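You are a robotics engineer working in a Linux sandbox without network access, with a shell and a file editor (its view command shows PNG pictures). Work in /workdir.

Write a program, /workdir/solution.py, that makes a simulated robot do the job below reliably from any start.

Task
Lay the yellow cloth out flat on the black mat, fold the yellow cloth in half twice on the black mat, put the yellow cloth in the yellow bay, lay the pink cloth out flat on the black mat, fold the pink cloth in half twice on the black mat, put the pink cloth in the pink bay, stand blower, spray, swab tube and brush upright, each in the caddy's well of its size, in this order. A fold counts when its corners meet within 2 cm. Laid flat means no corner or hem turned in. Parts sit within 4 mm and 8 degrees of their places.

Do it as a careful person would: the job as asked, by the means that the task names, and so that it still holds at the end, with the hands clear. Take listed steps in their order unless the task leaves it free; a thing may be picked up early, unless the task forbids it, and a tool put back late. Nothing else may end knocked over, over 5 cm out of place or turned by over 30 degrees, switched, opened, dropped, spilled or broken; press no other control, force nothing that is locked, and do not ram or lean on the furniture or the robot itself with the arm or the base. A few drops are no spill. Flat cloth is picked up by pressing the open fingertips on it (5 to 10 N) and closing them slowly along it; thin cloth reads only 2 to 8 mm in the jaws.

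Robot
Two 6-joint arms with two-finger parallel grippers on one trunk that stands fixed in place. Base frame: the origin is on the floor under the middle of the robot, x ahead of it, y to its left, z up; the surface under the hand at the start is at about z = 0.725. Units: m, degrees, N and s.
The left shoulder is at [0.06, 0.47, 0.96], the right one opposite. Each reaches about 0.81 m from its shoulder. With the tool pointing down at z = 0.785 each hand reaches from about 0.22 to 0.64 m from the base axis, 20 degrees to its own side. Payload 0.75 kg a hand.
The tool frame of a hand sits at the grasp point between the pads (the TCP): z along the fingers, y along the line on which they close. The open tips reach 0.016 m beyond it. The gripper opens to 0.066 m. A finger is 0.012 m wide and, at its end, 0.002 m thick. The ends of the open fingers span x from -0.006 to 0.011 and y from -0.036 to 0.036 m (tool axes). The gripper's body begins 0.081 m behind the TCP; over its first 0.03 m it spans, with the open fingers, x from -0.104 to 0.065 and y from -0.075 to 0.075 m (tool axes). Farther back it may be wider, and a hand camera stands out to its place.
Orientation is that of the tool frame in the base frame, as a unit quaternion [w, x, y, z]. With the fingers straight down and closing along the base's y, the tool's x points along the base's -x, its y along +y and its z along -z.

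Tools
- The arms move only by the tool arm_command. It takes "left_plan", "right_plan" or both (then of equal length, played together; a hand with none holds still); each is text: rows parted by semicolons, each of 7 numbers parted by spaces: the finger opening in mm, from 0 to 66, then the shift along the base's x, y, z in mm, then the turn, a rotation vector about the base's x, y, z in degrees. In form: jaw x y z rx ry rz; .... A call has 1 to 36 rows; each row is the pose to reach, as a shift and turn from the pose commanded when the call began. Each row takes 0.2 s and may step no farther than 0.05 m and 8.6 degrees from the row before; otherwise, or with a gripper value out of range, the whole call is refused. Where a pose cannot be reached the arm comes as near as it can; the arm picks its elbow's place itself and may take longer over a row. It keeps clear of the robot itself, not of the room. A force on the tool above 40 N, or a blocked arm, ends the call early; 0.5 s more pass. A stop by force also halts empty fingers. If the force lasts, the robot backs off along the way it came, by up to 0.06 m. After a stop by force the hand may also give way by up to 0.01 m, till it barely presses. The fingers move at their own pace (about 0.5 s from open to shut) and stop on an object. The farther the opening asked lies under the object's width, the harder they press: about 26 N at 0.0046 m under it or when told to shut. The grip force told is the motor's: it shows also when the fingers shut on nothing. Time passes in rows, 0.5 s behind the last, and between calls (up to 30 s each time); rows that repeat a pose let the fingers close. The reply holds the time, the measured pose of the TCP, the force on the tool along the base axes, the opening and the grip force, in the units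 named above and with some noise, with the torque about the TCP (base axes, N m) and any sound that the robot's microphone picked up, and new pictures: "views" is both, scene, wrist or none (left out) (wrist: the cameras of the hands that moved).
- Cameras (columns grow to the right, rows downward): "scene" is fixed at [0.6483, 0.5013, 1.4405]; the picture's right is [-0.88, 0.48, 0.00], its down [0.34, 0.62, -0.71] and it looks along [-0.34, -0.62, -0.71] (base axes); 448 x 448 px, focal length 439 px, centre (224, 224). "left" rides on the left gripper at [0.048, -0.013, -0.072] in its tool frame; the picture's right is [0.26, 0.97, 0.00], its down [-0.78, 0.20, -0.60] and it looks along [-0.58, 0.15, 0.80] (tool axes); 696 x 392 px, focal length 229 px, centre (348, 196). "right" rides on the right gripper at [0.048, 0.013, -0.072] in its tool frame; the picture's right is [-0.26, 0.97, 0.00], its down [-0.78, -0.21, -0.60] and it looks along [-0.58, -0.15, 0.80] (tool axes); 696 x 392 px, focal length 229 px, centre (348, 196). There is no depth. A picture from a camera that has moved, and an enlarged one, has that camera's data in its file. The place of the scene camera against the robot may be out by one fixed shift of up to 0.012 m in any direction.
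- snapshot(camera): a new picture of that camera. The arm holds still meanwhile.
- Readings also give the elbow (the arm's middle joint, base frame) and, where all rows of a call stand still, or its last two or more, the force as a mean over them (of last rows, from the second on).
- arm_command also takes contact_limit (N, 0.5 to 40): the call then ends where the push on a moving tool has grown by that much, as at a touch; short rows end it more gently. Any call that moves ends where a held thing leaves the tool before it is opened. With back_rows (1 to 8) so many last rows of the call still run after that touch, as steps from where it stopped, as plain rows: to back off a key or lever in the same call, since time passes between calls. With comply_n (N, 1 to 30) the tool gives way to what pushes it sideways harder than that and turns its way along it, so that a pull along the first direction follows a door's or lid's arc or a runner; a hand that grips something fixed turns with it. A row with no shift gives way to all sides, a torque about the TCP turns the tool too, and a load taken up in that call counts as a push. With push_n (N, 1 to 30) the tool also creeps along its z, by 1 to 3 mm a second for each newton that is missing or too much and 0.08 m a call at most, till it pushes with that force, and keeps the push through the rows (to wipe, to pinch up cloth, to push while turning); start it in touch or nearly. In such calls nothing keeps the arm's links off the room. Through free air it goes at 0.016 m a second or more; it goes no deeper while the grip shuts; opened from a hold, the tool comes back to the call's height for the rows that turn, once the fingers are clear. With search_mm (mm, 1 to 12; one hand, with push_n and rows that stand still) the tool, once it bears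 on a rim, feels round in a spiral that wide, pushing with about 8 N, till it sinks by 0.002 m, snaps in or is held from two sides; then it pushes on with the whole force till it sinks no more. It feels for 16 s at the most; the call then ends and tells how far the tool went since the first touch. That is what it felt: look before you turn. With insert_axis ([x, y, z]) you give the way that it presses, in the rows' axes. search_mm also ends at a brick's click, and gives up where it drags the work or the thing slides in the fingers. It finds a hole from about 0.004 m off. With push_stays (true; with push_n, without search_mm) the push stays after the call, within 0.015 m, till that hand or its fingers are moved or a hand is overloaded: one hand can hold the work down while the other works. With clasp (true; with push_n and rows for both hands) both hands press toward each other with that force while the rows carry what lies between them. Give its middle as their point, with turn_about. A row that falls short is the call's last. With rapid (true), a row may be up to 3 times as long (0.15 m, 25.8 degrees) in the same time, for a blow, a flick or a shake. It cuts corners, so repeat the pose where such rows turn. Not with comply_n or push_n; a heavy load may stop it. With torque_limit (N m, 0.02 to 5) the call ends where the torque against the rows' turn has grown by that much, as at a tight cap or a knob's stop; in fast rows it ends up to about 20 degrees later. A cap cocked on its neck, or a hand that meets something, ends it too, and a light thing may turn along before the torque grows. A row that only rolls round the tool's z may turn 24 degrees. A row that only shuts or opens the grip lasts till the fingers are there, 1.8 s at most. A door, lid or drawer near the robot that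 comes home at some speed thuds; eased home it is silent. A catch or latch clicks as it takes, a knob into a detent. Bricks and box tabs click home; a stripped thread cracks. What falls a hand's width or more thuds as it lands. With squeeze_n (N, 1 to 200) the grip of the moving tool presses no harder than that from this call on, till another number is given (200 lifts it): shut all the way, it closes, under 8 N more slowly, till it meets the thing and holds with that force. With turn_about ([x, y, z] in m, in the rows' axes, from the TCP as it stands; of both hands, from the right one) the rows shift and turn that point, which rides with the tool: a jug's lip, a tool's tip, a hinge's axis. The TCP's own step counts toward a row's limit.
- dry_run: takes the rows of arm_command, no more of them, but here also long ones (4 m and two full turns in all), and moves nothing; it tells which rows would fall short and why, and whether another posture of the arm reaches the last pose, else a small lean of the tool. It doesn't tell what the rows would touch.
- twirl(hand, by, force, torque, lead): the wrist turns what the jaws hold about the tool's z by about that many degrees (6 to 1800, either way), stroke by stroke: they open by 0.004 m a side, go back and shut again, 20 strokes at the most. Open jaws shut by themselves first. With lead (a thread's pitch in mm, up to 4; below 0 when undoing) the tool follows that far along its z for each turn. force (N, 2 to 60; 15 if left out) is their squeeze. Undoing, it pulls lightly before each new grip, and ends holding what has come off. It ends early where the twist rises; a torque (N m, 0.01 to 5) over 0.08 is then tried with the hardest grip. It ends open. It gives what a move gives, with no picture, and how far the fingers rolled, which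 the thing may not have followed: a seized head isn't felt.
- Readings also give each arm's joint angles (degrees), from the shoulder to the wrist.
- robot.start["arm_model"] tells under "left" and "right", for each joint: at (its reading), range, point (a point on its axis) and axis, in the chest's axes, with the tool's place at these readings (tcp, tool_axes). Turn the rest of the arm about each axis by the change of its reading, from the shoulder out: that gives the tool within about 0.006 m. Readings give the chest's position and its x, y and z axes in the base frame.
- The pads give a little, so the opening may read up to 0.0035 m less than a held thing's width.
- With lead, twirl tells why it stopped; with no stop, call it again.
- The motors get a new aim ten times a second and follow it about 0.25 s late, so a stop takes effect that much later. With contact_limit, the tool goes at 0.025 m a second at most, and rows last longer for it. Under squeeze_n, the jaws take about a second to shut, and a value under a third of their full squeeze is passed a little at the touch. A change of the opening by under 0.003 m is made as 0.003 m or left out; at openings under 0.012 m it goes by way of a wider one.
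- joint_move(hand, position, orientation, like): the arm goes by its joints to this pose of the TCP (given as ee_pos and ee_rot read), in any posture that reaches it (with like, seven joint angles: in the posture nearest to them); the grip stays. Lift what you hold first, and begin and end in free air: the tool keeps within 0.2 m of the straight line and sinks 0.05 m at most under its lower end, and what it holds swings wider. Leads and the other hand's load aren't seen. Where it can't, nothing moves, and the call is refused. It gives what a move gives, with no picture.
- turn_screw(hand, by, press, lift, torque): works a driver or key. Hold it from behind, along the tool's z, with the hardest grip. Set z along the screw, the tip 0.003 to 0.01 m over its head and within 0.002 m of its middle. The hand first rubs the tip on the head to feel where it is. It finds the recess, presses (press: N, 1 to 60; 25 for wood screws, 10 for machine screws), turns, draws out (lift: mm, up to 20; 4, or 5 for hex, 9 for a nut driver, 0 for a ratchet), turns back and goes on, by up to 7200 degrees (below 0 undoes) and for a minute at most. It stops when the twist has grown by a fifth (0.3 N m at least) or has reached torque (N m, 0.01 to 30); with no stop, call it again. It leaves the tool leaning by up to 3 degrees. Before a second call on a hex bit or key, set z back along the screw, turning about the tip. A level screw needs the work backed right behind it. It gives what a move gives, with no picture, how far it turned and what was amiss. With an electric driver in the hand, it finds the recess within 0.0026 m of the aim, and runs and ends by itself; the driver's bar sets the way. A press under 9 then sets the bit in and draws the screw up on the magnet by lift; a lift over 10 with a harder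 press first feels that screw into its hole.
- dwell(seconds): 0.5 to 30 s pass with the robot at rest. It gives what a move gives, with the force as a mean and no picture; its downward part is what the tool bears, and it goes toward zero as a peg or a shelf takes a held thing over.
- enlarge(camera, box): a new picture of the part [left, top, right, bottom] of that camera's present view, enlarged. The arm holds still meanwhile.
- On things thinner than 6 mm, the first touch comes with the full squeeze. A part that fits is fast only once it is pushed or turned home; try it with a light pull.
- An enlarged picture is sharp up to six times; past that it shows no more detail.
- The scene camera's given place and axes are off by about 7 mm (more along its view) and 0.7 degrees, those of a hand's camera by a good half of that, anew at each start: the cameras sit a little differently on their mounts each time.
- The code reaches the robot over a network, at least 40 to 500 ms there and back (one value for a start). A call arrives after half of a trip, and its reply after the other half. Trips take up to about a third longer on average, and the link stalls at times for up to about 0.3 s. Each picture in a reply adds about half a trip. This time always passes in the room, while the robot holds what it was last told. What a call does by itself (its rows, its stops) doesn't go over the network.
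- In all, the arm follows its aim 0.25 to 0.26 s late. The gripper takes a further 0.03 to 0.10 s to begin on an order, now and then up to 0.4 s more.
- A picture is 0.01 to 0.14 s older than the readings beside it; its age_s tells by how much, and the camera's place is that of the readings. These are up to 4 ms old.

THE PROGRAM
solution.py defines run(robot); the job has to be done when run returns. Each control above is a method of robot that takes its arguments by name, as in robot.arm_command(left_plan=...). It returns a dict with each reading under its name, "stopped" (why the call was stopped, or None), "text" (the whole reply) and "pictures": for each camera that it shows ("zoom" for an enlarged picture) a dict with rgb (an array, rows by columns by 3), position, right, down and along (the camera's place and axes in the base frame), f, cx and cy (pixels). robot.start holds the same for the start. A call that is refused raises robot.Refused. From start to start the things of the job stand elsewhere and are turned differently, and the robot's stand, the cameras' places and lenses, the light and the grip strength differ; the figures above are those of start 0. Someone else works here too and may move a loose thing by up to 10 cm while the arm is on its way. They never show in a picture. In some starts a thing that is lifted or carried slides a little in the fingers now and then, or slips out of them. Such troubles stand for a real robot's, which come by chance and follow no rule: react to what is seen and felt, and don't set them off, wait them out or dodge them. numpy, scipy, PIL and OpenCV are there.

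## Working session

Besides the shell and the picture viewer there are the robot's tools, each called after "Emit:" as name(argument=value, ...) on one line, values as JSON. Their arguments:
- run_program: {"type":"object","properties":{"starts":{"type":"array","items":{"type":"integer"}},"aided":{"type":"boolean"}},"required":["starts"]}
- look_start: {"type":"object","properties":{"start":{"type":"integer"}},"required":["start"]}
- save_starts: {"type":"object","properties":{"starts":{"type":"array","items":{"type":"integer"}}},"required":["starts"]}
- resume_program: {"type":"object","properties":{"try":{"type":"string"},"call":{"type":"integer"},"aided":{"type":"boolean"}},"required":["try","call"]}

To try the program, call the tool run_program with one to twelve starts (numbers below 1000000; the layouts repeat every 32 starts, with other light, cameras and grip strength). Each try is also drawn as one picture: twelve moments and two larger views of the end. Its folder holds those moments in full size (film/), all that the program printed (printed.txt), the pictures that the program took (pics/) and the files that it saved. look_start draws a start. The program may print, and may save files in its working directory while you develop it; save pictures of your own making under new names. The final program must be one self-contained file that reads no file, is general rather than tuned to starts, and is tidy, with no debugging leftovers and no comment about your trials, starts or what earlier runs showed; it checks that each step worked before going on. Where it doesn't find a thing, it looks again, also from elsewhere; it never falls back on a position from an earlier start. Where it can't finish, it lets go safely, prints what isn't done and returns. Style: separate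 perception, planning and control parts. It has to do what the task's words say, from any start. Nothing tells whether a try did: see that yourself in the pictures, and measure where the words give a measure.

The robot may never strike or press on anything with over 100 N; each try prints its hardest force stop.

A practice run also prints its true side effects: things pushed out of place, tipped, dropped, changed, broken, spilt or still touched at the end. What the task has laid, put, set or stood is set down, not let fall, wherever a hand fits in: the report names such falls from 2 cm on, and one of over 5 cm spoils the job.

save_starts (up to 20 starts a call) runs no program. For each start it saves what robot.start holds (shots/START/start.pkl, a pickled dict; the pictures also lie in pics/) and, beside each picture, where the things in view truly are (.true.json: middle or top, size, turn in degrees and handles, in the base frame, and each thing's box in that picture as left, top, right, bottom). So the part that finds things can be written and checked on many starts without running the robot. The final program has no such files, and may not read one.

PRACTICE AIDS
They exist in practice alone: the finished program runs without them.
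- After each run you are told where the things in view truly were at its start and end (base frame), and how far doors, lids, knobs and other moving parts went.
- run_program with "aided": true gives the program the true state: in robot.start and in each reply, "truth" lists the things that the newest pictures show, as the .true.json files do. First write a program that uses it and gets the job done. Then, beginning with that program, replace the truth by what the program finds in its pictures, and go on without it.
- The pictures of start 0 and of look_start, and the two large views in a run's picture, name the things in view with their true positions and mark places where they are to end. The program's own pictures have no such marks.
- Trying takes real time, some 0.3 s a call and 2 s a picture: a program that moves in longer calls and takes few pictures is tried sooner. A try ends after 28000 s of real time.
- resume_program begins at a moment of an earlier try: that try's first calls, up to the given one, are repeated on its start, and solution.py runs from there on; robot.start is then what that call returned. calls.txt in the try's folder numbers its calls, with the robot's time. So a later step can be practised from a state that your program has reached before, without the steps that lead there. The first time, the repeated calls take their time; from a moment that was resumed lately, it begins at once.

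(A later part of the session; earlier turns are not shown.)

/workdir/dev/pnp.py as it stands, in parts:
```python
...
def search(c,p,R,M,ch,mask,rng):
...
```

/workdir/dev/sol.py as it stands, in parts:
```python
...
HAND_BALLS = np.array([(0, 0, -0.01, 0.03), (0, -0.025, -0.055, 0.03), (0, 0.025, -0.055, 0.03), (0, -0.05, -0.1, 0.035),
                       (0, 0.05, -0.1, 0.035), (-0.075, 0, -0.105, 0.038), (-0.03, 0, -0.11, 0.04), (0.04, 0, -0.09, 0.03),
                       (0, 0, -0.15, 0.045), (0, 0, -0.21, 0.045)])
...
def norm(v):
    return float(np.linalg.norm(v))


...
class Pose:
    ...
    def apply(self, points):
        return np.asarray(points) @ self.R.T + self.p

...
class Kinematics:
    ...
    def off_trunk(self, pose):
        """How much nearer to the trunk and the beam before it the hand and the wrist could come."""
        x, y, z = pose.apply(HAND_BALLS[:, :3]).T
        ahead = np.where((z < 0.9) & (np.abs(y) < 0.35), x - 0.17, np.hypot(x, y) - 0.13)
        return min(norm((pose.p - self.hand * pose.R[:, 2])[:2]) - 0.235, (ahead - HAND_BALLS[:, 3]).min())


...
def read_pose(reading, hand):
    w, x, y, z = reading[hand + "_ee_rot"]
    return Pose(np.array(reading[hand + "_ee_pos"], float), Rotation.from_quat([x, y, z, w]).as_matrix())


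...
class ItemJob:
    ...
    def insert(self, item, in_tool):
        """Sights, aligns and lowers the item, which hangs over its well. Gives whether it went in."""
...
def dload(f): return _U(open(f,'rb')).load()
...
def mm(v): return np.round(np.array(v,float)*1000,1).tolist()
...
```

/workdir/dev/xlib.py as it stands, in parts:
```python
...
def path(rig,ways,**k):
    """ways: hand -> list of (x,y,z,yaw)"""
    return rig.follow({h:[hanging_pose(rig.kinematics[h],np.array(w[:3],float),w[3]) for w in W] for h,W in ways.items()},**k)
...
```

```bash
cd /workdir; python3 - <<'EOF'
import sys,glob,pickle; sys.path.insert(0,'/workdir/dev')
from sol import *
r=glob.glob('/workdir/runs/091*1501')[0]
L=dload(r+'/log.pkl')
for n,name,k,rep,dt in L:
    if n in (151,205,250):
        print(n,re.findall(r'.*out of reach.*',rep['text']))
EOF
python3 dev/mont.py 300 6 runs/091*1501/d/{145,203,248,267}_spread.png runs/091*1506/d/{086,102,122,142,178,198,264,285}_spread.png; grep -n "def off_trunk" -A22 src/a_geometry.py; grep -n "def reaches" -A8 src/a_geometry.py; cat src/c_planning.py
```

```text
151 ["left hand out of reach, approached as far as the arm can: row 1 (row 1: the arm would meet the robot's body; short by 0.006 m and 0.0 degrees)"]
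205 ["left hand out of reach, approached as far as the arm can: row 6 (row 6: the arm would meet the robot's body; short by 0.01 m and 0.0 degrees)"]
250 ["left hand out of reach, approached as far as the arm can: row 6 (row 6: the arm would meet the robot's body; short by 0.014 m and 0.0 degrees)"]
185:    def off_trunk(self, pose):
186-        """How much nearer to the trunk and the beam before it the hand and the wrist could come."""
187-        x, y, z = pose.apply(HAND_BALLS[:, :3]).T
188-        ahead = np.where((z < 0.9) & (np.abs(y) < 0.35), x - 0.17, np.hypot(x, y) - 0.13)
189-        return min(norm((pose.p - self.hand * pose.R[:, 2])[:2]) - 0.235, (ahead - HAND_BALLS[:, 3]).min())
178:    def reaches(self, pose, spare=0.012):
179-        """Whether the pose is in reach, away from the joints' ends, the trunk and a straight wrist."""
180-        q, left_over = self.inverse(pose)
181-        margin = np.radians([5, 0, 5, 45, 5, 12])
182-        inside = np.all(q >= self.limits[:, 0] + margin) and np.all(q <= self.limits[:, 1] - margin)
183-        return bool(left_over >= spare and inside and self.off_trunk(pose) > 0 and q[4] > np.radians(12))
184-
185-    def off_trunk(self, pose):
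186-        """How much nearer to the trunk and the beam before it the hand and the wrist could come."""


# --------------------------------------------------------------------------------------
# Planning: poses from which to look
# --------------------------------------------------------------------------------------
REST = {"left": Pose(np.array([0.37, 0.49, 1.04]), tool_axes(0)), "right": Pose(np.array([0.37, -0.53, 1.04]), tool_axes(0))}


def radial(arm, place):
    """Heading from the arm's shoulder to a place."""
    return heading(np.asarray(place)[:2] - arm.shoulder[:2])


def within_reach(arm, pose):
    """The pose, drawn toward the shoulder and away from the trunk as far as it takes to reach it."""
    for _ in range(40):
        if arm.off_trunk(pose) < 0:
            pose = pose.shifted([0.005, 0.0, 0.0])
        elif arm.inverse(pose)[1] < 0.015:
            pose = pose.shifted(at_height(-0.01 * direction(radial(arm, pose.p)), 0.0))
        else:
            break
    return pose


def joint_path(arm, start, end, count=8):
    """Poses on the way on which the joints turn evenly, never lower than its ends."""
    start, end = within_reach(arm, start), within_reach(arm, end)
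    first, last = arm.inverse(start)[0], arm.inverse(end)[0]
    poses = [arm.forward(first + share * (last - first)) for share in np.linspace(0, 1, count)]
    return [pose.shifted(max(0.0, min(start.tip[2], end.tip[2]) - pose.tip[2]) * UP) for pose in poses]


def hands_gap(one, other):
    """The least distance between two hands at these poses."""
    apart = np.linalg.norm(one.apply(HAND_BALLS[:, :3])[:, None] - other.apply(HAND_BALLS[:, :3]), axis=2)
    return float((apart - HAND_BALLS[:, 3] - HAND_BALLS[:, 3:]).min())


def in_turns(paths):
    """Two hands' paths as stages: together, or one after the other if they would come too near."""
    if len(paths) < 2:
        return [paths]
    left, right = (paths[hand] for hand in HANDS)
    choices = [(zip(left, right), [paths]),
               ([(pose, right[0]) for pose in left] + [(left[-1], pose) for pose in right], [{"left": left}, {"right": right}]),
               ([(left[0], pose) for pose in right] + [(pose, right[-1]) for pose in left], [{"right": right}, {"left": left}])]
    return max(choices, key=lambda choice: min(0.06, *(hands_gap(*pair) for pair in choice[0])))[1]


def room_to_turn(poses):
    """Shifts that take two hands so far apart that each can turn freely."""
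    across = at_height(poses["left"].p - poses["right"].p, 0.0)
    shift = max(0.0, 0.34 - norm(across)) / 2 * unit(across)
    return {"left": shift, "right": -shift}


def calibration_poses(arm, target):
    """Poses that show the target with the arm's joints at well varied angles."""
    outward = radial(arm, target)
    table = [(0, 5, 0, 0.32), (40, 22, 90, 0.30), (-10, 25, 40, 0.20), (-50, 25, -30, 0.27), (-35, 25, -90, 0.31),
             (5, 22, -100, 0.21), (50, 12, -160, 0.27), (15, 28, 0, 0.33), (-30, 10, 150, 0.24)]
    poses = []
    for yaw, lean, toward, distance in table:
        axes = tool_axes(outward + yaw, lean, outward + toward)
        poses.append(within_reach(arm, Pose(at_height(target, TABLE_Z) - distance * axes[:, 2], axes)))
    return poses


def viewing_pose(arm, sample, points, heights=(0.48, 0.42, 0.36, 0.30)):
    """The pose whose camera sees most of the points past the open fingers, and most
    squarely from above. `sample` is any view of that camera with open fingers."""
    free, camera = sample.free(8), sample.calibration.camera_in_tool(sample.camera)
    free[:6] = free[-6:] = free[:, :6] = free[:, -6:] = False
    middle, size = points.mean(axis=0), np.array(free.shape[::-1]) - 1
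    outward, found = radial(arm, middle), []
    sights = [np.append((np.array([column, row]) - sample.centre) / sample.f, 1.0)
              for column in (250, 300, 350, 400, 450) for row in (60, 90, 120, 160)]
    for yaw, lean in itertools.product(range(-60, 61, 20), range(-10, 41, 10)):
        axes = tool_axes(outward + yaw, lean, outward)
        for sight, height in itertools.product(sights, heights):
            ray = unit(axes @ camera.R @ sight)
            if ray[2] < -0.6:
                eye = Pose(middle + ray * height / ray[2], axes @ camera.R)
                columns, rows = np.clip(sample.project(points, eye)[0], 0, size).astype(int).T
                merit = 4 * free[rows, columns].mean() - np.arccos(-ray[2]) - 0.001 * abs(yaw) - 0.2 * height
                found.append((merit, eye))
    for _, eye in sorted(found, key=lambda entry: -entry[0]):
        if arm.reaches(eye @ camera.inverse()):
            return eye @ camera.inverse()
    raise Unfinished("no pose was found from which to look")Traceback (most recent call last):
  File "/workdir/dev/mont.py", line 5, in <module>
    r,ns=a.split(':')
    ^^^^
ValueError: not enough values to unpack (expected 2, got 1)
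```

View /workdir/view/a.png

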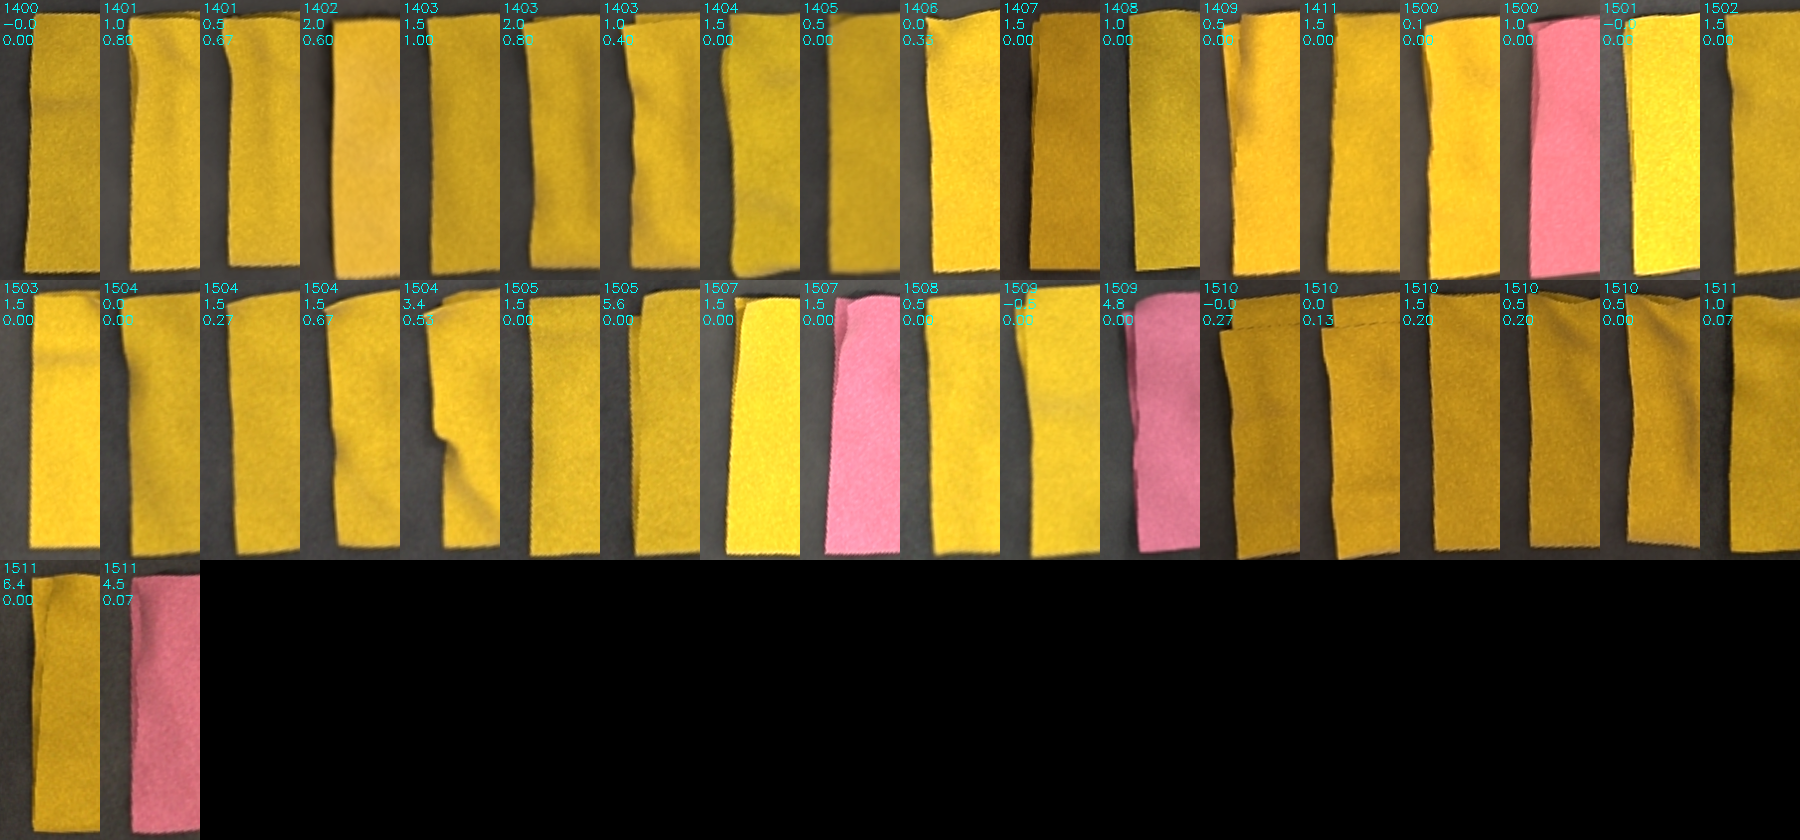

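```bash
cd /workdir; grep -n "HAND_BALLS =" -B2 -A4 src/a_geometry.py; python3 - <<'EOF'
import sys,glob,pickle; sys.path.insert(0,'/workdir/dev')
from sol import *
ck=dload(sorted(glob.glob('/workdir/runs/091*1501/ck/*see.pkl'))[0])[0]
K=ck.rig.kinematics
rows=[]
for r in sorted(glob.glob('/workdir/runs/08[6-9]*')+glob.glob('/workdir/runs/09*')):
    try: L=dload(r+'/log.pkl')
    except Exception: continue
    for n,name,k,rep,dt in L:
        for h in ('left','right'):
            if h+'_ee_pos' not in rep: continue
            p=read_pose(rep,h); m=re.search(h+r" hand out of reach.*?\((row \d+: [^)]*)\)",rep['text'])
            if p.p[0]<0.33 and (m or p.p[2]<0.8):
                x,y,z=p.apply(HAND_BALLS[:,:3]).T
                w=p.p-K[h].hand*p.R[:,2]; e=np.array(rep[h+'_elbow'])
                seg=np.linspace(e,w,20); 
                rows.append((bool(m),r[-13:],n,h,p.p,K[h].off_trunk(p),norm(w[:2]),w[2],np.hypot(seg[:,0],seg[:,1]).min(),(np.hypot(x,y)-HAND_BALLS[:,3]).min(),(x-HAND_BALLS[:,3]).min(),m and m.group(1)[5:60]))
for q in rows:
    if q[0]: print(q[1],q[2],q[3],mm(q[4]),*mm(q[5:11]),q[11])
ok=[q for q in rows if not q[0]]
print(len(ok)); 
for q in sorted(ok,key=lambda q:q[5])[:8]: print('ok',q[1],q[2],q[3],mm(q[4]),*mm(q[5:11]))
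for q in sorted(ok,key=lambda q:q[8])[:8]: print('okf',q[1],q[2],q[3],mm(q[4]),*mm(q[5:11]))
EOF
```

```text
34-FULL_OPEN = 66.0
35-# The hand as balls (x, y, z in the tool frame, radius).
36:HAND_BALLS = np.array([(0, 0, -0.01, 0.03), (0, -0.025, -0.055, 0.03), (0, 0.025, -0.055, 0.03), (0, -0.05, -0.1, 0.035),
37-                       (0, 0.05, -0.1, 0.035), (-0.075, 0, -0.105, 0.038), (-0.03, 0, -0.11, 0.04), (0.04, 0, -0.09, 0.03),
38-                       (0, 0, -0.15, 0.045), (0, 0, -0.21, 0.045)])
39-
40-
087_start1205 578 right [221.1, -76.7, 822.7] 0.9 246.2 1022.1 245.4 155.2 145.1 4: the arm would meet the robot's body; short by 0.022 
087_start1213 527 left [317.5, -22.9, 800.0] 2.1 237.1 982.0 220.3 188.0 188.0 : the arm would meet the other arm; short by 0.011 m an
087_start1213 529 left [317.8, -23.3, 800.2] 2.5 237.5 982.3 220.4 188.4 188.3 : the arm would meet the other arm; short by 0.02 m and
087_start1213 530 left [316.9, -21.4, 809.5] 2.5 237.5 992.1 220.5 188.4 188.4 : the arm would meet the other arm; short by 0.015 m an
091_start1501 151 left [264.9, -90.1, 750.2] -2.7 240.2 940.5 212.4 180.0 167.3 : the arm would meet the robot's body; short by 0.006 m
091_start1501 152 left [264.9, -90.3, 750.3] -2.6 240.5 940.6 212.5 180.1 167.4 : the arm would meet the robot's body; short by 0.006 m
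091_start1501 153 left [265.1, -90.6, 750.3] -2.4 240.7 940.6 212.7 180.4 167.6 : the arm would meet the robot's body; short by 0.004 m
091_start1501 190 right [257.5, -82.6, 745.7] 7.2 274.2 945.4 270.0 187.3 177.2 : the arm would meet the robot's body; short by 0.005 m
091_start1501 205 left [266.4, -86.8, 767.4] -7.0 240.3 962.9 192.7 184.6 163.0 : the arm would meet the robot's body; short by 0.01 m 
091_start1501 250 left [264.9, -86.3, 772.2] -6.9 229.7 939.6 220.7 168.0 163.1 : the arm would meet the robot's body; short by 0.014 m
1157
ok 091_start1501 268 left [231.3, -95.4, 794.6] -11.7 231.6 991.1 196.2 176.5 158.3
ok 091_start1501 269 left [232.1, -96.4, 794.7] -11.1 232.0 991.0 196.4 177.4 158.9
ok 088_start1301 72 right [289.4, 99.7, 792.4] -9.5 225.5 973.5 194.4 176.4 170.5
ok 091_start1502 58 right [329.3, 76.7, 789.3] -7.7 227.3 951.8 206.8 176.7 175.8
ok 091_start1501 45 right [286.1, 61.9, 790.7] -7.4 227.6 979.4 195.2 179.3 172.6
ok 088_start1309 45 right [286.0, 62.0, 791.7] -7.2 227.8 980.6 196.7 179.4 173.5
ok 091_start1501 251 left [264.9, -86.5, 772.3] -6.9 229.7 939.7 220.6 168.1 163.1
ok 091_start1501 206 left [266.4, -87.1, 767.5] -6.9 240.5 963.1 192.8 184.8 163.1
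okf 087_start1215 697 right [261.5, 82.0, 792.8] 5.7 244.0 987.9 186.4 190.9 175.7
okf 091_start1501 206 left [266.4, -87.1, 767.5] -6.9 240.5 963.1 192.8 184.8 163.1
okf 088_start1301 72 right [289.4, 99.7, 792.4] -9.5 225.5 973.5 194.4 176.4 170.5
okf 091_start1501 45 right [286.1, 61.9, 790.7] -7.4 227.6 979.4 195.2 179.3 172.6
okf 091_start1501 46 right [286.7, 63.4, 790.2] -6.4 228.6 978.9 195.2 180.3 173.3
okf 089_start1405 45 right [287.3, 60.2, 791.6] -6.4 228.6 980.2 195.9 180.3 173.5
okf 089_start1405 46 right [287.7, 61.0, 791.8] -5.8 229.2 980.4 195.9 180.9 173.9
okf 091_start1501 268 left [231.3, -95.4, 794.6] -11.7 231.6 991.1 196.2 176.5 158.3
```

Emit:
run_program(starts=[1600,1601,1602,1603,1604,1605,1606,1607,1608,1609,1610,1611], aided=true)

```text
start 1600: the program ran to its end; ended at 541 s after 291 calls; force stops 0; side effects: none; picture: runs/092_start1600/film.png
truly, at the start (base frame, m): yellow cloth middle [0.483, 0.14, 0.74], its own corners [[0.381, 0.099, 0.726], [0.451, 0.147, 0.726], [0.557, 0.076, 0.727], [0.478, 0.23, 0.727]], 29% lying open; black mat top [0.45, -0.1, 0.727], turned -90.0 degrees; yellow bay top [0.396, -0.37, 0.729], turned -90.0 degrees; pink cloth middle [0.42, 0.263, 0.741], its own corners [[0.429, 0.337, 0.726], [0.504, 0.282, 0.726], [0.403, 0.32, 0.729], [0.329, 0.294, 0.726]], 27% lying open; pink bay top [0.564, -0.37, 0.729], turned -90.0 degrees; air blower middle [0.353, -0.566, 0.777], turned 75.0 degrees; screen spray middle [0.422, -0.59, 0.777], turned 162.0 degrees; swab tube middle [0.586, -0.548, 0.764], turned 168.0 degrees; dusting brush middle [0.493, -0.572, 0.769], turned -78.0 degrees; cleaning caddy middle [0.48, -0.396, 0.739], turned -90.0 degrees
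truly, at the end (base frame, m): yellow cloth middle [0.438, -0.05, 0.73], its own corners [[0.475, 0.033, 0.729], [0.571, -0.145, 0.729], [0.329, -0.187, 0.728], [0.304, 0.057, 0.728]], 90% lying open; black mat top [0.45, -0.1, 0.727], turned -90.0 degrees; yellow bay top [0.396, -0.37, 0.729], turned -90.0 degrees; pink cloth middle [0.42, 0.263, 0.741], its own corners [[0.429, 0.337, 0.726], [0.504, 0.282, 0.726], [0.403, 0.32, 0.729], [0.329, 0.294, 0.726]], 27% lying open; pink bay top [0.564, -0.37, 0.729], turned -90.0 degrees; air blower middle [0.353, -0.566, 0.777], turned 75.0 degrees; screen spray middle [0.422, -0.59, 0.777], turned 162.0 degrees; swab tube middle [0.586, -0.548, 0.764], turned 168.0 degrees; dusting brush middle [0.493, -0.572, 0.769], turned -78.0 degrees; cleaning caddy middle [0.48, -0.396, 0.739], turned -90.0 degrees; boot stick middle [0.52, 0.458, 0.753], turned -90.0 degrees; memory module middle [0.484, 0.459, 0.748], turned -90.0 degrees; cooling fan middle [0.562, 0.461, 0.763], turned -90.0 degrees; array drive middle [0.365, 0.473, 0.783], turned -90.0 degrees; card rack middle [0.54, 0.5, 0.738], turned -90.0 degrees; dust filter middle [0.6, 0.5, 0.761], turned -90.0 degrees

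start 1601: the program ran to its end; ended at 561 s after 339 calls; force stops 0; side effects: none; picture: runs/092_start1601/film.png
truly, at the start (base frame, m): yellow cloth middle [0.483, 0.14, 0.74], its own corners [[0.381, 0.099, 0.726], [0.451, 0.147, 0.726], [0.557, 0.076, 0.727], [0.478, 0.23, 0.727]], 29% lying open; black mat top [0.45, -0.1, 0.727], turned -90.0 degrees; yellow bay top [0.396, -0.37, 0.729], turned -90.0 degrees; pink cloth middle [0.42, 0.264, 0.741], its own corners [[0.429, 0.337, 0.726], [0.504, 0.282, 0.726], [0.403, 0.32, 0.729], [0.329, 0.294, 0.726]], 27% lying open; pink bay top [0.564, -0.37, 0.729], turned -90.0 degrees; air blower middle [0.328, -0.587, 0.777], turned 1.0 degrees; screen spray middle [0.409, -0.572, 0.777], turned 152.0 degrees; swab tube middle [0.717, -0.471, 0.764], turned -161.0 degrees; dusting brush middle [0.51, -0.543, 0.769], turned -119.0 degrees; cleaning caddy middle [0.48, -0.395, 0.739], turned -90.0 degrees
truly, at the end (base frame, m): yellow cloth middle [0.483, -0.058, 0.732], its own corners [[0.399, 0.094, 0.727], [0.558, 0.013, 0.745], [0.585, -0.178, 0.74], [0.351, -0.155, 0.741]], 78% lying open; black mat top [0.45, -0.1, 0.727], turned -90.0 degrees; yellow bay top [0.396, -0.37, 0.729], turned -90.0 degrees; pink cloth middle [0.42, 0.264, 0.741], its own corners [[0.429, 0.337, 0.726], [0.504, 0.282, 0.726], [0.403, 0.32, 0.729], [0.329, 0.294, 0.726]], 27% lying open; pink bay top [0.564, -0.37, 0.729], turned -90.0 degrees; air blower middle [0.328, -0.587, 0.777], turned 1.0 degrees; screen spray middle [0.409, -0.572, 0.777], turned 152.0 degrees; swab tube middle [0.717, -0.471, 0.764], turned -161.0 degrees; dusting brush middle [0.51, -0.543, 0.769], turned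 -119.0 degrees; cleaning caddy middle [0.48, -0.395, 0.739], turned -90.0 degrees

start 1602: the program ran to its end; ended at 531 s after 307 calls; force stops 0; side effects: none; picture: runs/092_start1602/film.png
truly, at the start (base frame, m): yellow cloth middle [0.483, 0.14, 0.74], its own corners [[0.381, 0.099, 0.726], [0.451, 0.147, 0.726], [0.557, 0.076, 0.727], [0.478, 0.23, 0.727]], 29% lying open; black mat top [0.45, -0.1, 0.727], turned -90.0 degrees; yellow bay top [0.396, -0.37, 0.729], turned -90.0 degrees; pink cloth middle [0.42, 0.264, 0.741], its own corners [[0.429, 0.337, 0.726], [0.504, 0.282, 0.726], [0.403, 0.32, 0.729], [0.329, 0.294, 0.726]], 27% lying open; pink bay top [0.564, -0.37, 0.729], turned -90.0 degrees; air blower middle [0.284, -0.579, 0.777], turned 137.0 degrees; screen spray middle [0.378, -0.569, 0.777], turned 165.0 degrees; swab tube middle [0.73, -0.476, 0.764], turned 42.0 degrees; dusting brush middle [0.448, -0.547, 0.769], turned -101.0 degrees; cleaning caddy middle [0.48, -0.395, 0.739], turned -90.0 degrees
truly, at the end (base frame, m): yellow cloth middle [0.389, -0.368, 0.734], its own corners [[0.33, -0.307, 0.731], [0.366, -0.333, 0.734], [0.327, -0.309, 0.735], [0.329, -0.311, 0.73]], 26% lying open; black mat top [0.45, -0.1, 0.727], turned -90.0 degrees; yellow bay top [0.396, -0.37, 0.729], turned -90.0 degrees; pink cloth middle [0.522, 0.003, 0.73], its own corners [[0.648, 0.122, 0.733], [0.617, -0.102, 0.735], [0.396, -0.071, 0.729], [0.404, 0.116, 0.729]], 82% lying open; air blower middle [0.284, -0.579, 0.777], turned 137.0 degrees; screen spray middle [0.378, -0.569, 0.777], turned 165.0 degrees; swab tube middle [0.73, -0.476, 0.764], turned 42.0 degrees; cleaning caddy middle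 [0.48, -0.395, 0.739], turned -90.0 degrees; cooling fan middle [0.562, 0.461, 0.763], turned -90.0 degrees; card rack middle [0.54, 0.5, 0.738], turned -90.0 degrees; array drive middle [0.365, 0.473, 0.783], turned -90.0 degrees; array drive middle [0.365, 0.501, 0.783], turned -90.0 degrees; drive rack middle [0.365, 0.515, 0.74], turned -90.0 degrees

start 1603: the program ran to its end; ended at 522 s after 277 calls; force stops 0; side effects: none; picture: runs/092_start1603/film.png
truly, at the start (base frame, m): yellow cloth middle [0.483, 0.14, 0.74], its own corners [[0.381, 0.099, 0.726], [0.451, 0.147, 0.726], [0.557, 0.076, 0.727], [0.478, 0.23, 0.727]], 29% lying open; black mat top [0.45, -0.1, 0.727], turned -90.0 degrees; yellow bay top [0.396, -0.37, 0.729], turned -90.0 degrees; pink cloth middle [0.42, 0.263, 0.741], its own corners [[0.429, 0.337, 0.726], [0.504, 0.282, 0.726], [0.403, 0.32, 0.729], [0.329, 0.294, 0.726]], 27% lying open; pink bay top [0.564, -0.37, 0.729], turned -90.0 degrees; air blower middle [0.331, -0.576, 0.777], turned 41.0 degrees; screen spray middle [0.593, -0.548, 0.777], turned -101.0 degrees; swab tube middle [0.405, -0.57, 0.764], turned -145.0 degrees; dusting brush middle [0.66, -0.549, 0.769], turned -128.0 degrees; cleaning caddy middle [0.48, -0.396, 0.739], turned -90.0 degrees
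truly, at the end (base frame, m): yellow cloth middle [0.398, -0.373, 0.734], its own corners [[0.342, -0.311, 0.751], [0.348, -0.301, 0.743], [0.349, -0.307, 0.732], [0.353, -0.309, 0.73]], 27% lying open; black mat top [0.45, -0.1, 0.727], turned -90.0 degrees; yellow bay top [0.396, -0.37, 0.729], turned -90.0 degrees; pink cloth middle [0.452, -0.057, 0.73], its own corners [[0.551, -0.199, 0.73], [0.304, -0.151, 0.735], [0.364, 0.093, 0.729], [0.552, 0.004, 0.73]], 91% lying open; air blower middle [0.331, -0.576, 0.777], turned 41.0 degrees; screen spray middle [0.593, -0.548, 0.777], turned -101.0 degrees; swab tube middle [0.405, -0.57, 0.764], turned -145.0 degrees; dusting brush middle [0.66, -0.549, 0.769], turned -128.0 degrees; cleaning caddy middle [0.48, -0.396, 0.739], turned -90.0 degrees; boot stick middle [0.52, 0.458, 0.753], turned -90.0 degrees; cooling fan middle [0.562, 0.461, 0.763], turned -90.0 degrees; memory module middle [0.484, 0.459, 0.748], turned -90.0 degrees; card rack middle [0.54, 0.5, 0.738], turned -90.0 degrees

start 1604: the program ran to its end; ended at 556 s after 293 calls; force stops 0; side effects: none; picture: runs/092_start1604/film.png
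truly, at the start (base frame, m): yellow cloth middle [0.483, 0.14, 0.74], its own corners [[0.381, 0.099, 0.726], [0.451, 0.147, 0.726], [0.557, 0.076, 0.727], [0.478, 0.23, 0.727]], 29% lying open; black mat top [0.45, -0.1, 0.727], turned -90.0 degrees; yellow bay top [0.396, -0.37, 0.729], turned -90.0 degrees; pink cloth middle [0.42, 0.264, 0.741], its own corners [[0.429, 0.337, 0.726], [0.504, 0.282, 0.726], [0.403, 0.32, 0.729], [0.329, 0.294, 0.726]], 27% lying open; pink bay top [0.564, -0.37, 0.729], turned -90.0 degrees; air blower middle [0.317, -0.568, 0.777], turned 101.0 degrees; screen spray middle [0.408, -0.573, 0.777], turned 87.0 degrees; swab tube middle [0.506, -0.566, 0.764], turned 52.0 degrees; dusting brush middle [0.576, -0.543, 0.769], turned -102.0 degrees; cleaning caddy middle [0.48, -0.395, 0.739], turned -90.0 degrees
truly, at the end (base frame, m): yellow cloth middle [0.38, -0.37, 0.734], its own corners [[0.316, -0.308, 0.73], [0.314, -0.321, 0.732], [0.319, -0.318, 0.747], [0.315, -0.317, 0.73]], 25% lying open; black mat top [0.45, -0.1, 0.727], turned -90.0 degrees; yellow bay top [0.396, -0.37, 0.729], turned -90.0 degrees; pink cloth middle [0.547, 0.031, 0.732], its own corners [[0.495, 0.087, 0.726], [0.403, -0.054, 0.728], [0.59, -0.103, 0.74], [0.579, 0.089, 0.749]], 69% lying open; pink bay top [0.564, -0.37, 0.729], turned -90.0 degrees; air blower middle [0.317, -0.568, 0.777], turned 101.0 degrees; screen spray middle [0.408, -0.573, 0.777], turned 87.0 degrees; swab tube middle [0.506, -0.566, 0.764], turned 52.0 degrees; dusting brush middle [0.576, -0.543, 0.769], turned -102.0 degrees; cleaning caddy middle [0.48, -0.395, 0.739], turned -90.0 degrees; cooling fan middle [0.562, 0.461, 0.763], turned -90.0 degrees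; boot stick middle [0.52, 0.458, 0.753], turned -90.0 degrees; memory module middle [0.484, 0.459, 0.748], turned -90.0 degrees; dust filter middle [0.6, 0.5, 0.761], turned -90.0 degrees; card rack middle [0.54, 0.5, 0.738], turned -90.0 degrees; controller card middle [0.518, 0.538, 0.76], turned -90.0 degrees

start 1605: the program ran to its end; ended at 542 s after 288 calls; force stops 0; side effects: none; picture: runs/092_start1605/film.png
truly, at the start (base frame, m): yellow cloth middle [0.483, 0.14, 0.74], its own corners [[0.381, 0.099, 0.726], [0.451, 0.147, 0.726], [0.557, 0.076, 0.727], [0.478, 0.23, 0.727]], 29% lying open; black mat top [0.45, -0.1, 0.727], turned -90.0 degrees; yellow bay top [0.396, -0.37, 0.729], turned -90.0 degrees; pink cloth middle [0.42, 0.263, 0.741], its own corners [[0.429, 0.337, 0.726], [0.504, 0.282, 0.726], [0.403, 0.32, 0.729], [0.329, 0.294, 0.726]], 27% lying open; pink bay top [0.564, -0.37, 0.729], turned -90.0 degrees; air blower middle [0.338, -0.562, 0.777], turned -101.0 degrees; screen spray middle [0.689, -0.55, 0.777], turned -173.0 degrees; swab tube middle [0.424, -0.583, 0.764], turned -47.0 degrees; dusting brush middle [0.569, -0.572, 0.769], turned -64.0 degrees; cleaning caddy middle [0.48, -0.396, 0.739], turned -90.0 degrees
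truly, at the end (base frame, m): yellow cloth middle [0.426, -0.098, 0.736], its own corners [[0.428, -0.157, 0.732], [0.399, -0.013, 0.742], [0.436, 0.032, 0.738], [0.441, -0.065, 0.728]], 30% lying open; black mat top [0.45, -0.1, 0.727], turned -90.0 degrees; yellow bay top [0.396, -0.37, 0.729], turned -90.0 degrees; pink cloth middle [0.42, 0.263, 0.741], its own corners [[0.429, 0.337, 0.726], [0.504, 0.282, 0.726], [0.403, 0.32, 0.729], [0.329, 0.294, 0.726]], 27% lying open; pink bay top [0.564, -0.37, 0.729], turned -90.0 degrees; air blower middle [0.338, -0.562, 0.777], turned -101.0 degrees; screen spray middle [0.689, -0.55, 0.777], turned -173.0 degrees; swab tube middle [0.424, -0.583, 0.764], turned -47.0 degrees; dusting brush middle [0.569, -0.572, 0.769], turned -64.0 degrees; cleaning caddy middle [0.48, -0.396, 0.739], turned -90.0 degrees

start 1606: the program ran to its end; ended at 534 s after 325 calls; force stops 0; side effects: none; picture: runs/092_start1606/film.png
truly, at the start (base frame, m): yellow cloth middle [0.483, 0.14, 0.74], its own corners [[0.381, 0.099, 0.726], [0.451, 0.147, 0.726], [0.557, 0.076, 0.727], [0.478, 0.23, 0.727]], 29% lying open; black mat top [0.45, -0.1, 0.727], turned -90.0 degrees; yellow bay top [0.396, -0.37, 0.729], turned -90.0 degrees; pink cloth middle [0.42, 0.263, 0.741], its own corners [[0.429, 0.337, 0.726], [0.504, 0.282, 0.726], [0.403, 0.32, 0.729], [0.329, 0.294, 0.726]], 27% lying open; pink bay top [0.564, -0.37, 0.729], turned -90.0 degrees; air blower middle [0.477, -0.556, 0.777], turned 17.0 degrees; screen spray middle [0.332, -0.579, 0.777], turned 79.0 degrees; swab tube middle [0.283, -0.59, 0.764], turned -89.0 degrees; dusting brush middle [0.423, -0.569, 0.769], turned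 -57.0 degrees; cleaning caddy middle [0.48, -0.396, 0.739], turned -90.0 degrees
truly, at the end (base frame, m): yellow cloth middle [0.447, -0.084, 0.729], its own corners [[0.324, -0.213, 0.733], [0.575, -0.2, 0.728], [0.572, 0.042, 0.738], [0.322, 0.044, 0.728]], 94% lying open; black mat top [0.45, -0.1, 0.727], turned -90.0 degrees; yellow bay top [0.396, -0.37, 0.729], turned -90.0 degrees; pink cloth middle [0.42, 0.263, 0.741], its own corners [[0.429, 0.337, 0.726], [0.504, 0.282, 0.726], [0.403, 0.32, 0.729], [0.329, 0.294, 0.726]], 27% lying open; pink bay top [0.564, -0.37, 0.729], turned -90.0 degrees; screen spray middle [0.332, -0.579, 0.777], turned 79.0 degrees; swab tube middle [0.283, -0.59, 0.764], turned -89.0 degrees; dusting brush middle [0.423, -0.569, 0.769], turned -57.0 degrees; cleaning caddy middle [0.48, -0.396, 0.739], turned -90.0 degrees; boot stick middle [0.52, 0.458, 0.753], turned -90.0 degrees; cooling fan middle [0.562, 0.461, 0.763], turned -90.0 degrees; dust filter middle [0.6, 0.5, 0.761], turned -90.0 degrees; card rack middle [0.54, 0.5, 0.738], turned -90.0 degrees; cooling fan middle [0.562, 0.539, 0.763], turned -90.0 degrees

start 1607: the program ran to its end; ended at 569 s after 338 calls; force stops 1, the hardest at 40 N; side effects: none; picture: runs/092_start1607/film.png
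truly, at the start (base frame, m): yellow cloth middle [0.433, 0.14, 0.74], its own corners [[0.331, 0.099, 0.726], [0.401, 0.147, 0.726], [0.507, 0.076, 0.727], [0.428, 0.23, 0.727]], 29% lying open; black mat top [0.4, -0.1, 0.727], turned -90.0 degrees; yellow bay top [0.346, -0.37, 0.729], turned -90.0 degrees; pink cloth middle [0.37, 0.263, 0.741], its own corners [[0.379, 0.337, 0.726], [0.454, 0.282, 0.726], [0.353, 0.32, 0.729], [0.279, 0.294, 0.726]], 27% lying open; pink bay top [0.514, -0.37, 0.729], turned -90.0 degrees; air blower middle [0.263, -0.557, 0.777], turned -145.0 degrees; screen spray middle [0.36, -0.563, 0.777], turned 160.0 degrees; swab tube middle [0.445, -0.565, 0.764], turned 55.0 degrees; dusting brush middle [0.517, -0.583, 0.769], turned -94.0 degrees; cleaning caddy middle [0.43, -0.396, 0.739], turned -90.0 degrees
truly, at the end (base frame, m): yellow cloth middle [0.344, -0.369, 0.735], its own corners [[0.284, -0.296, 0.73], [0.286, -0.311, 0.755], [0.294, -0.312, 0.73], [0.292, -0.314, 0.733]], 28% lying open; black mat top [0.4, -0.1, 0.727], turned -90.0 degrees; yellow bay top [0.346, -0.37, 0.729], turned -90.0 degrees; pink cloth middle [0.37, 0.263, 0.741], its own corners [[0.379, 0.337, 0.726], [0.454, 0.282, 0.726], [0.353, 0.32, 0.729], [0.279, 0.294, 0.726]], 27% lying open; pink bay top [0.514, -0.37, 0.729], turned -90.0 degrees; air blower middle [0.263, -0.557, 0.777], turned -145.0 degrees; screen spray middle [0.36, -0.563, 0.777], turned 160.0 degrees; swab tube middle [0.445, -0.565, 0.764], turned 55.0 degrees; dusting brush middle [0.517, -0.583, 0.769], turned -94.0 degrees; cleaning caddy middle [0.43, -0.396, 0.739], turned -90.0 degrees

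start 1608: the program ran to its end; ended at 522 s after 314 calls; force stops 0; side effects: none; picture: runs/092_start1608/film.png
truly, at the start (base frame, m): yellow cloth middle [0.483, 0.14, 0.74], its own corners [[0.381, 0.099, 0.726], [0.451, 0.147, 0.726], [0.557, 0.076, 0.727], [0.478, 0.23, 0.727]], 29% lying open; black mat top [0.45, -0.1, 0.727], turned -90.0 degrees; yellow bay top [0.396, -0.37, 0.729], turned -90.0 degrees; pink cloth middle [0.42, 0.264, 0.741], its own corners [[0.429, 0.337, 0.726], [0.504, 0.282, 0.726], [0.403, 0.32, 0.729], [0.329, 0.294, 0.726]], 27% lying open; pink bay top [0.564, -0.37, 0.729], turned -90.0 degrees; air blower middle [0.302, -0.55, 0.777], turned -26.0 degrees; screen spray middle [0.397, -0.565, 0.777], turned 86.0 degrees; swab tube middle [0.486, -0.576, 0.764], turned -156.0 degrees; dusting brush middle [0.591, -0.569, 0.769], turned -117.0 degrees; cleaning caddy middle [0.48, -0.395, 0.739], turned -90.0 degrees
truly, at the end (base frame, m): yellow cloth middle [0.441, -0.123, 0.731], its own corners [[0.559, -0.125, 0.728], [0.333, -0.202, 0.732], [0.315, -0.022, 0.728], [0.549, 0.005, 0.729]], 74% lying open; black mat top [0.45, -0.1, 0.727], turned -90.0 degrees; yellow bay top [0.396, -0.37, 0.729], turned -90.0 degrees; pink cloth middle [0.42, 0.263, 0.741], its own corners [[0.429, 0.337, 0.726], [0.509, 0.281, 0.726], [0.404, 0.32, 0.729], [0.329, 0.294, 0.726]], 27% lying open; pink bay top [0.564, -0.37, 0.729], turned -90.0 degrees; air blower middle [0.302, -0.55, 0.777], turned -26.0 degrees; screen spray middle [0.397, -0.565, 0.777], turned 86.0 degrees; swab tube middle [0.486, -0.576, 0.764], turned -156.0 degrees; dusting brush middle [0.591, -0.569, 0.769], turned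 -117.0 degrees; cleaning caddy middle [0.48, -0.395, 0.739], turned -90.0 degrees; array drive middle [0.365, 0.473, 0.783], turned -90.0 degrees

start 1609: the program ran to its end; ended at 522 s after 291 calls; force stops 0; side effects: none; picture: runs/092_start1609/film.png
truly, at the start (base frame, m): yellow cloth middle [0.483, 0.14, 0.74], its own corners [[0.381, 0.099, 0.726], [0.451, 0.147, 0.726], [0.557, 0.076, 0.727], [0.478, 0.23, 0.727]], 29% lying open; black mat top [0.45, -0.1, 0.727], turned -90.0 degrees; yellow bay top [0.396, -0.37, 0.729], turned -90.0 degrees; pink cloth middle [0.42, 0.264, 0.741], its own corners [[0.429, 0.337, 0.726], [0.504, 0.282, 0.726], [0.403, 0.32, 0.729], [0.329, 0.294, 0.726]], 27% lying open; pink bay top [0.564, -0.37, 0.729], turned -90.0 degrees; air blower middle [0.419, -0.57, 0.777], turned 112.0 degrees; screen spray middle [0.324, -0.563, 0.777], turned 31.0 degrees; swab tube middle [0.695, -0.516, 0.764], turned -17.0 degrees; dusting brush middle [0.491, -0.55, 0.769], turned -118.0 degrees; cleaning caddy middle [0.48, -0.395, 0.739], turned -90.0 degrees
truly, at the end (base frame, m): yellow cloth middle [0.447, -0.084, 0.73], its own corners [[0.564, 0.046, 0.732], [0.58, -0.191, 0.728], [0.328, -0.22, 0.728], [0.318, 0.033, 0.729]], 96% lying open; black mat top [0.45, -0.1, 0.727], turned -90.0 degrees; yellow bay top [0.396, -0.37, 0.729], turned -90.0 degrees; pink cloth middle [0.42, 0.264, 0.741], its own corners [[0.429, 0.337, 0.726], [0.504, 0.282, 0.726], [0.403, 0.32, 0.729], [0.329, 0.294, 0.726]], 27% lying open; pink bay top [0.564, -0.37, 0.729], turned -90.0 degrees; air blower middle [0.419, -0.57, 0.777], turned 112.0 degrees; screen spray middle [0.324, -0.563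, 0.777], turned 31.0 degrees; swab tube middle [0.695, -0.516, 0.764], turned -17.0 degrees; dusting brush middle [0.491, -0.55, 0.769], turned -118.0 degrees; cleaning caddy middle [0.48, -0.395, 0.739], turned -90.0 degrees; boot stick middle [0.52, 0.458, 0.753], turned -90.0 degrees; cooling fan middle [0.562, 0.461, 0.763], turned -90.0 degrees; card rack middle [0.54, 0.5, 0.738], turned -90.0 degrees; dust filter middle [0.6, 0.5, 0.761], turned -90.0 degrees; array drive middle [0.365, 0.473, 0.783], turned -90.0 degrees; cooling fan middle [0.562, 0.539, 0.763], turned -90.0 degrees

start 1610: the program ran to its end; ended at 547 s after 261 calls; force stops 0; side effects: none; picture: runs/092_start1610/film.png
truly, at the start (base frame, m): yellow cloth middle [0.483, 0.14, 0.74], its own corners [[0.381, 0.099, 0.726], [0.451, 0.147, 0.726], [0.557, 0.076, 0.727], [0.478, 0.23, 0.727]], 29% lying open; black mat top [0.45, -0.1, 0.727], turned -90.0 degrees; yellow bay top [0.396, -0.37, 0.729], turned -90.0 degrees; pink cloth middle [0.42, 0.263, 0.741], its own corners [[0.429, 0.337, 0.726], [0.504, 0.282, 0.726], [0.403, 0.32, 0.729], [0.329, 0.294, 0.726]], 27% lying open; pink bay top [0.564, -0.37, 0.729], turned -90.0 degrees; air blower middle [0.367, -0.578, 0.777], turned 75.0 degrees; screen spray middle [0.456, -0.548, 0.777], turned 31.0 degrees; swab tube middle [0.639, -0.583, 0.764], turned 139.0 degrees; dusting brush middle [0.563, -0.541, 0.769], turned -112.0 degrees; cleaning caddy middle [0.48, -0.396, 0.739], turned -90.0 degrees
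truly, at the end (base frame, m): yellow cloth middle [0.475, -0.103, 0.734], its own corners [[0.557, 0.043, 0.728], [0.319, -0.041, 0.736], [0.388, -0.209, 0.733], [0.592, -0.179, 0.728]], 75% lying open; black mat top [0.45, -0.1, 0.727], turned -90.0 degrees; yellow bay top [0.396, -0.37, 0.729], turned -90.0 degrees; pink cloth middle [0.42, 0.263, 0.741], its own corners [[0.429, 0.337, 0.726], [0.504, 0.282, 0.726], [0.403, 0.32, 0.729], [0.329, 0.294, 0.726]], 27% lying open; pink bay top [0.564, -0.37, 0.729], turned -90.0 degrees; air blower middle [0.367, -0.578, 0.777], turned 75.0 degrees; screen spray middle [0.456, -0.548, 0.777], turned 31.0 degrees; swab tube middle [0.639, -0.583, 0.764], turned 139.0 degrees; dusting brush middle [0.563, -0.541, 0.769], turned -112.0 degrees; cleaning caddy middle [0.48, -0.396, 0.739], turned -90.0 degrees; memory module middle [0.484, 0.459, 0.748], turned -90.0 degrees; dust filter middle [0.6, 0.5, 0.761], turned -90.0 degrees; card rack middle [0.54, 0.5, 0.738], turned -90.0 degrees; array drive middle [0.365, 0.473, 0.783], turned -90.0 degrees; array drive middle [0.365, 0.501, 0.783], turned -90.0 degrees; cooling fan middle [0.562, 0.539, 0.763], turned -90.0 degrees

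start 1611: the program ran to its end; ended at 521 s after 317 calls; force stops 0; side effects: none; picture: runs/092_start1611/film.png
truly, at the start (base frame, m): yellow cloth middle [0.483, 0.14, 0.74], its own corners [[0.381, 0.099, 0.726], [0.451, 0.147, 0.726], [0.557, 0.076, 0.727], [0.478, 0.23, 0.727]], 29% lying open; black mat top [0.45, -0.1, 0.727], turned -90.0 degrees; yellow bay top [0.396, -0.37, 0.729], turned -90.0 degrees; pink cloth middle [0.42, 0.264, 0.741], its own corners [[0.429, 0.337, 0.726], [0.504, 0.282, 0.726], [0.403, 0.32, 0.729], [0.329, 0.294, 0.726]], 27% lying open; pink bay top [0.564, -0.37, 0.729], turned -90.0 degrees; air blower middle [0.614, -0.566, 0.777], turned -119.0 degrees; screen spray middle [0.35, -0.553, 0.777], turned -146.0 degrees; swab tube middle [0.298, -0.563, 0.764], turned 87.0 degrees; dusting brush middle [0.409, -0.558, 0.769], turned -85.0 degrees; cleaning caddy middle [0.48, -0.395, 0.739], turned -90.0 degrees
truly, at the end (base frame, m): yellow cloth middle [0.551, -0.028, 0.732], its own corners [[0.615, -0.05, 0.757], [0.482, -0.072, 0.737], [0.404, 0.041, 0.731], [0.617, 0.107, 0.75]], 60% lying open; black mat top [0.45, -0.1, 0.727], turned -90.0 degrees; yellow bay top [0.396, -0.37, 0.729], turned -90.0 degrees; pink cloth middle [0.42, 0.263, 0.741], its own corners [[0.429, 0.337, 0.726], [0.508, 0.282, 0.726], [0.403, 0.32, 0.729], [0.329, 0.294, 0.726]], 27% lying open; air blower middle [0.614, -0.566, 0.777], turned -119.0 degrees; screen spray middle [0.35, -0.553, 0.777], turned -146.0 degrees; swab tube middle [0.298, -0.563, 0.764], turned 87.0 degrees; cleaning caddy middle [0.48, -0.395, 0.739], turned -90.0 degrees; boot stick middle [0.52, 0.458, 0.753], turned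 -90.0 degrees; memory module middle [0.484, 0.459, 0.748], turned -90.0 degrees; card rack middle [0.54, 0.5, 0.738], turned -90.0 degrees; controller card middle [0.518, 0.538, 0.76], turned -90.0 degrees
```

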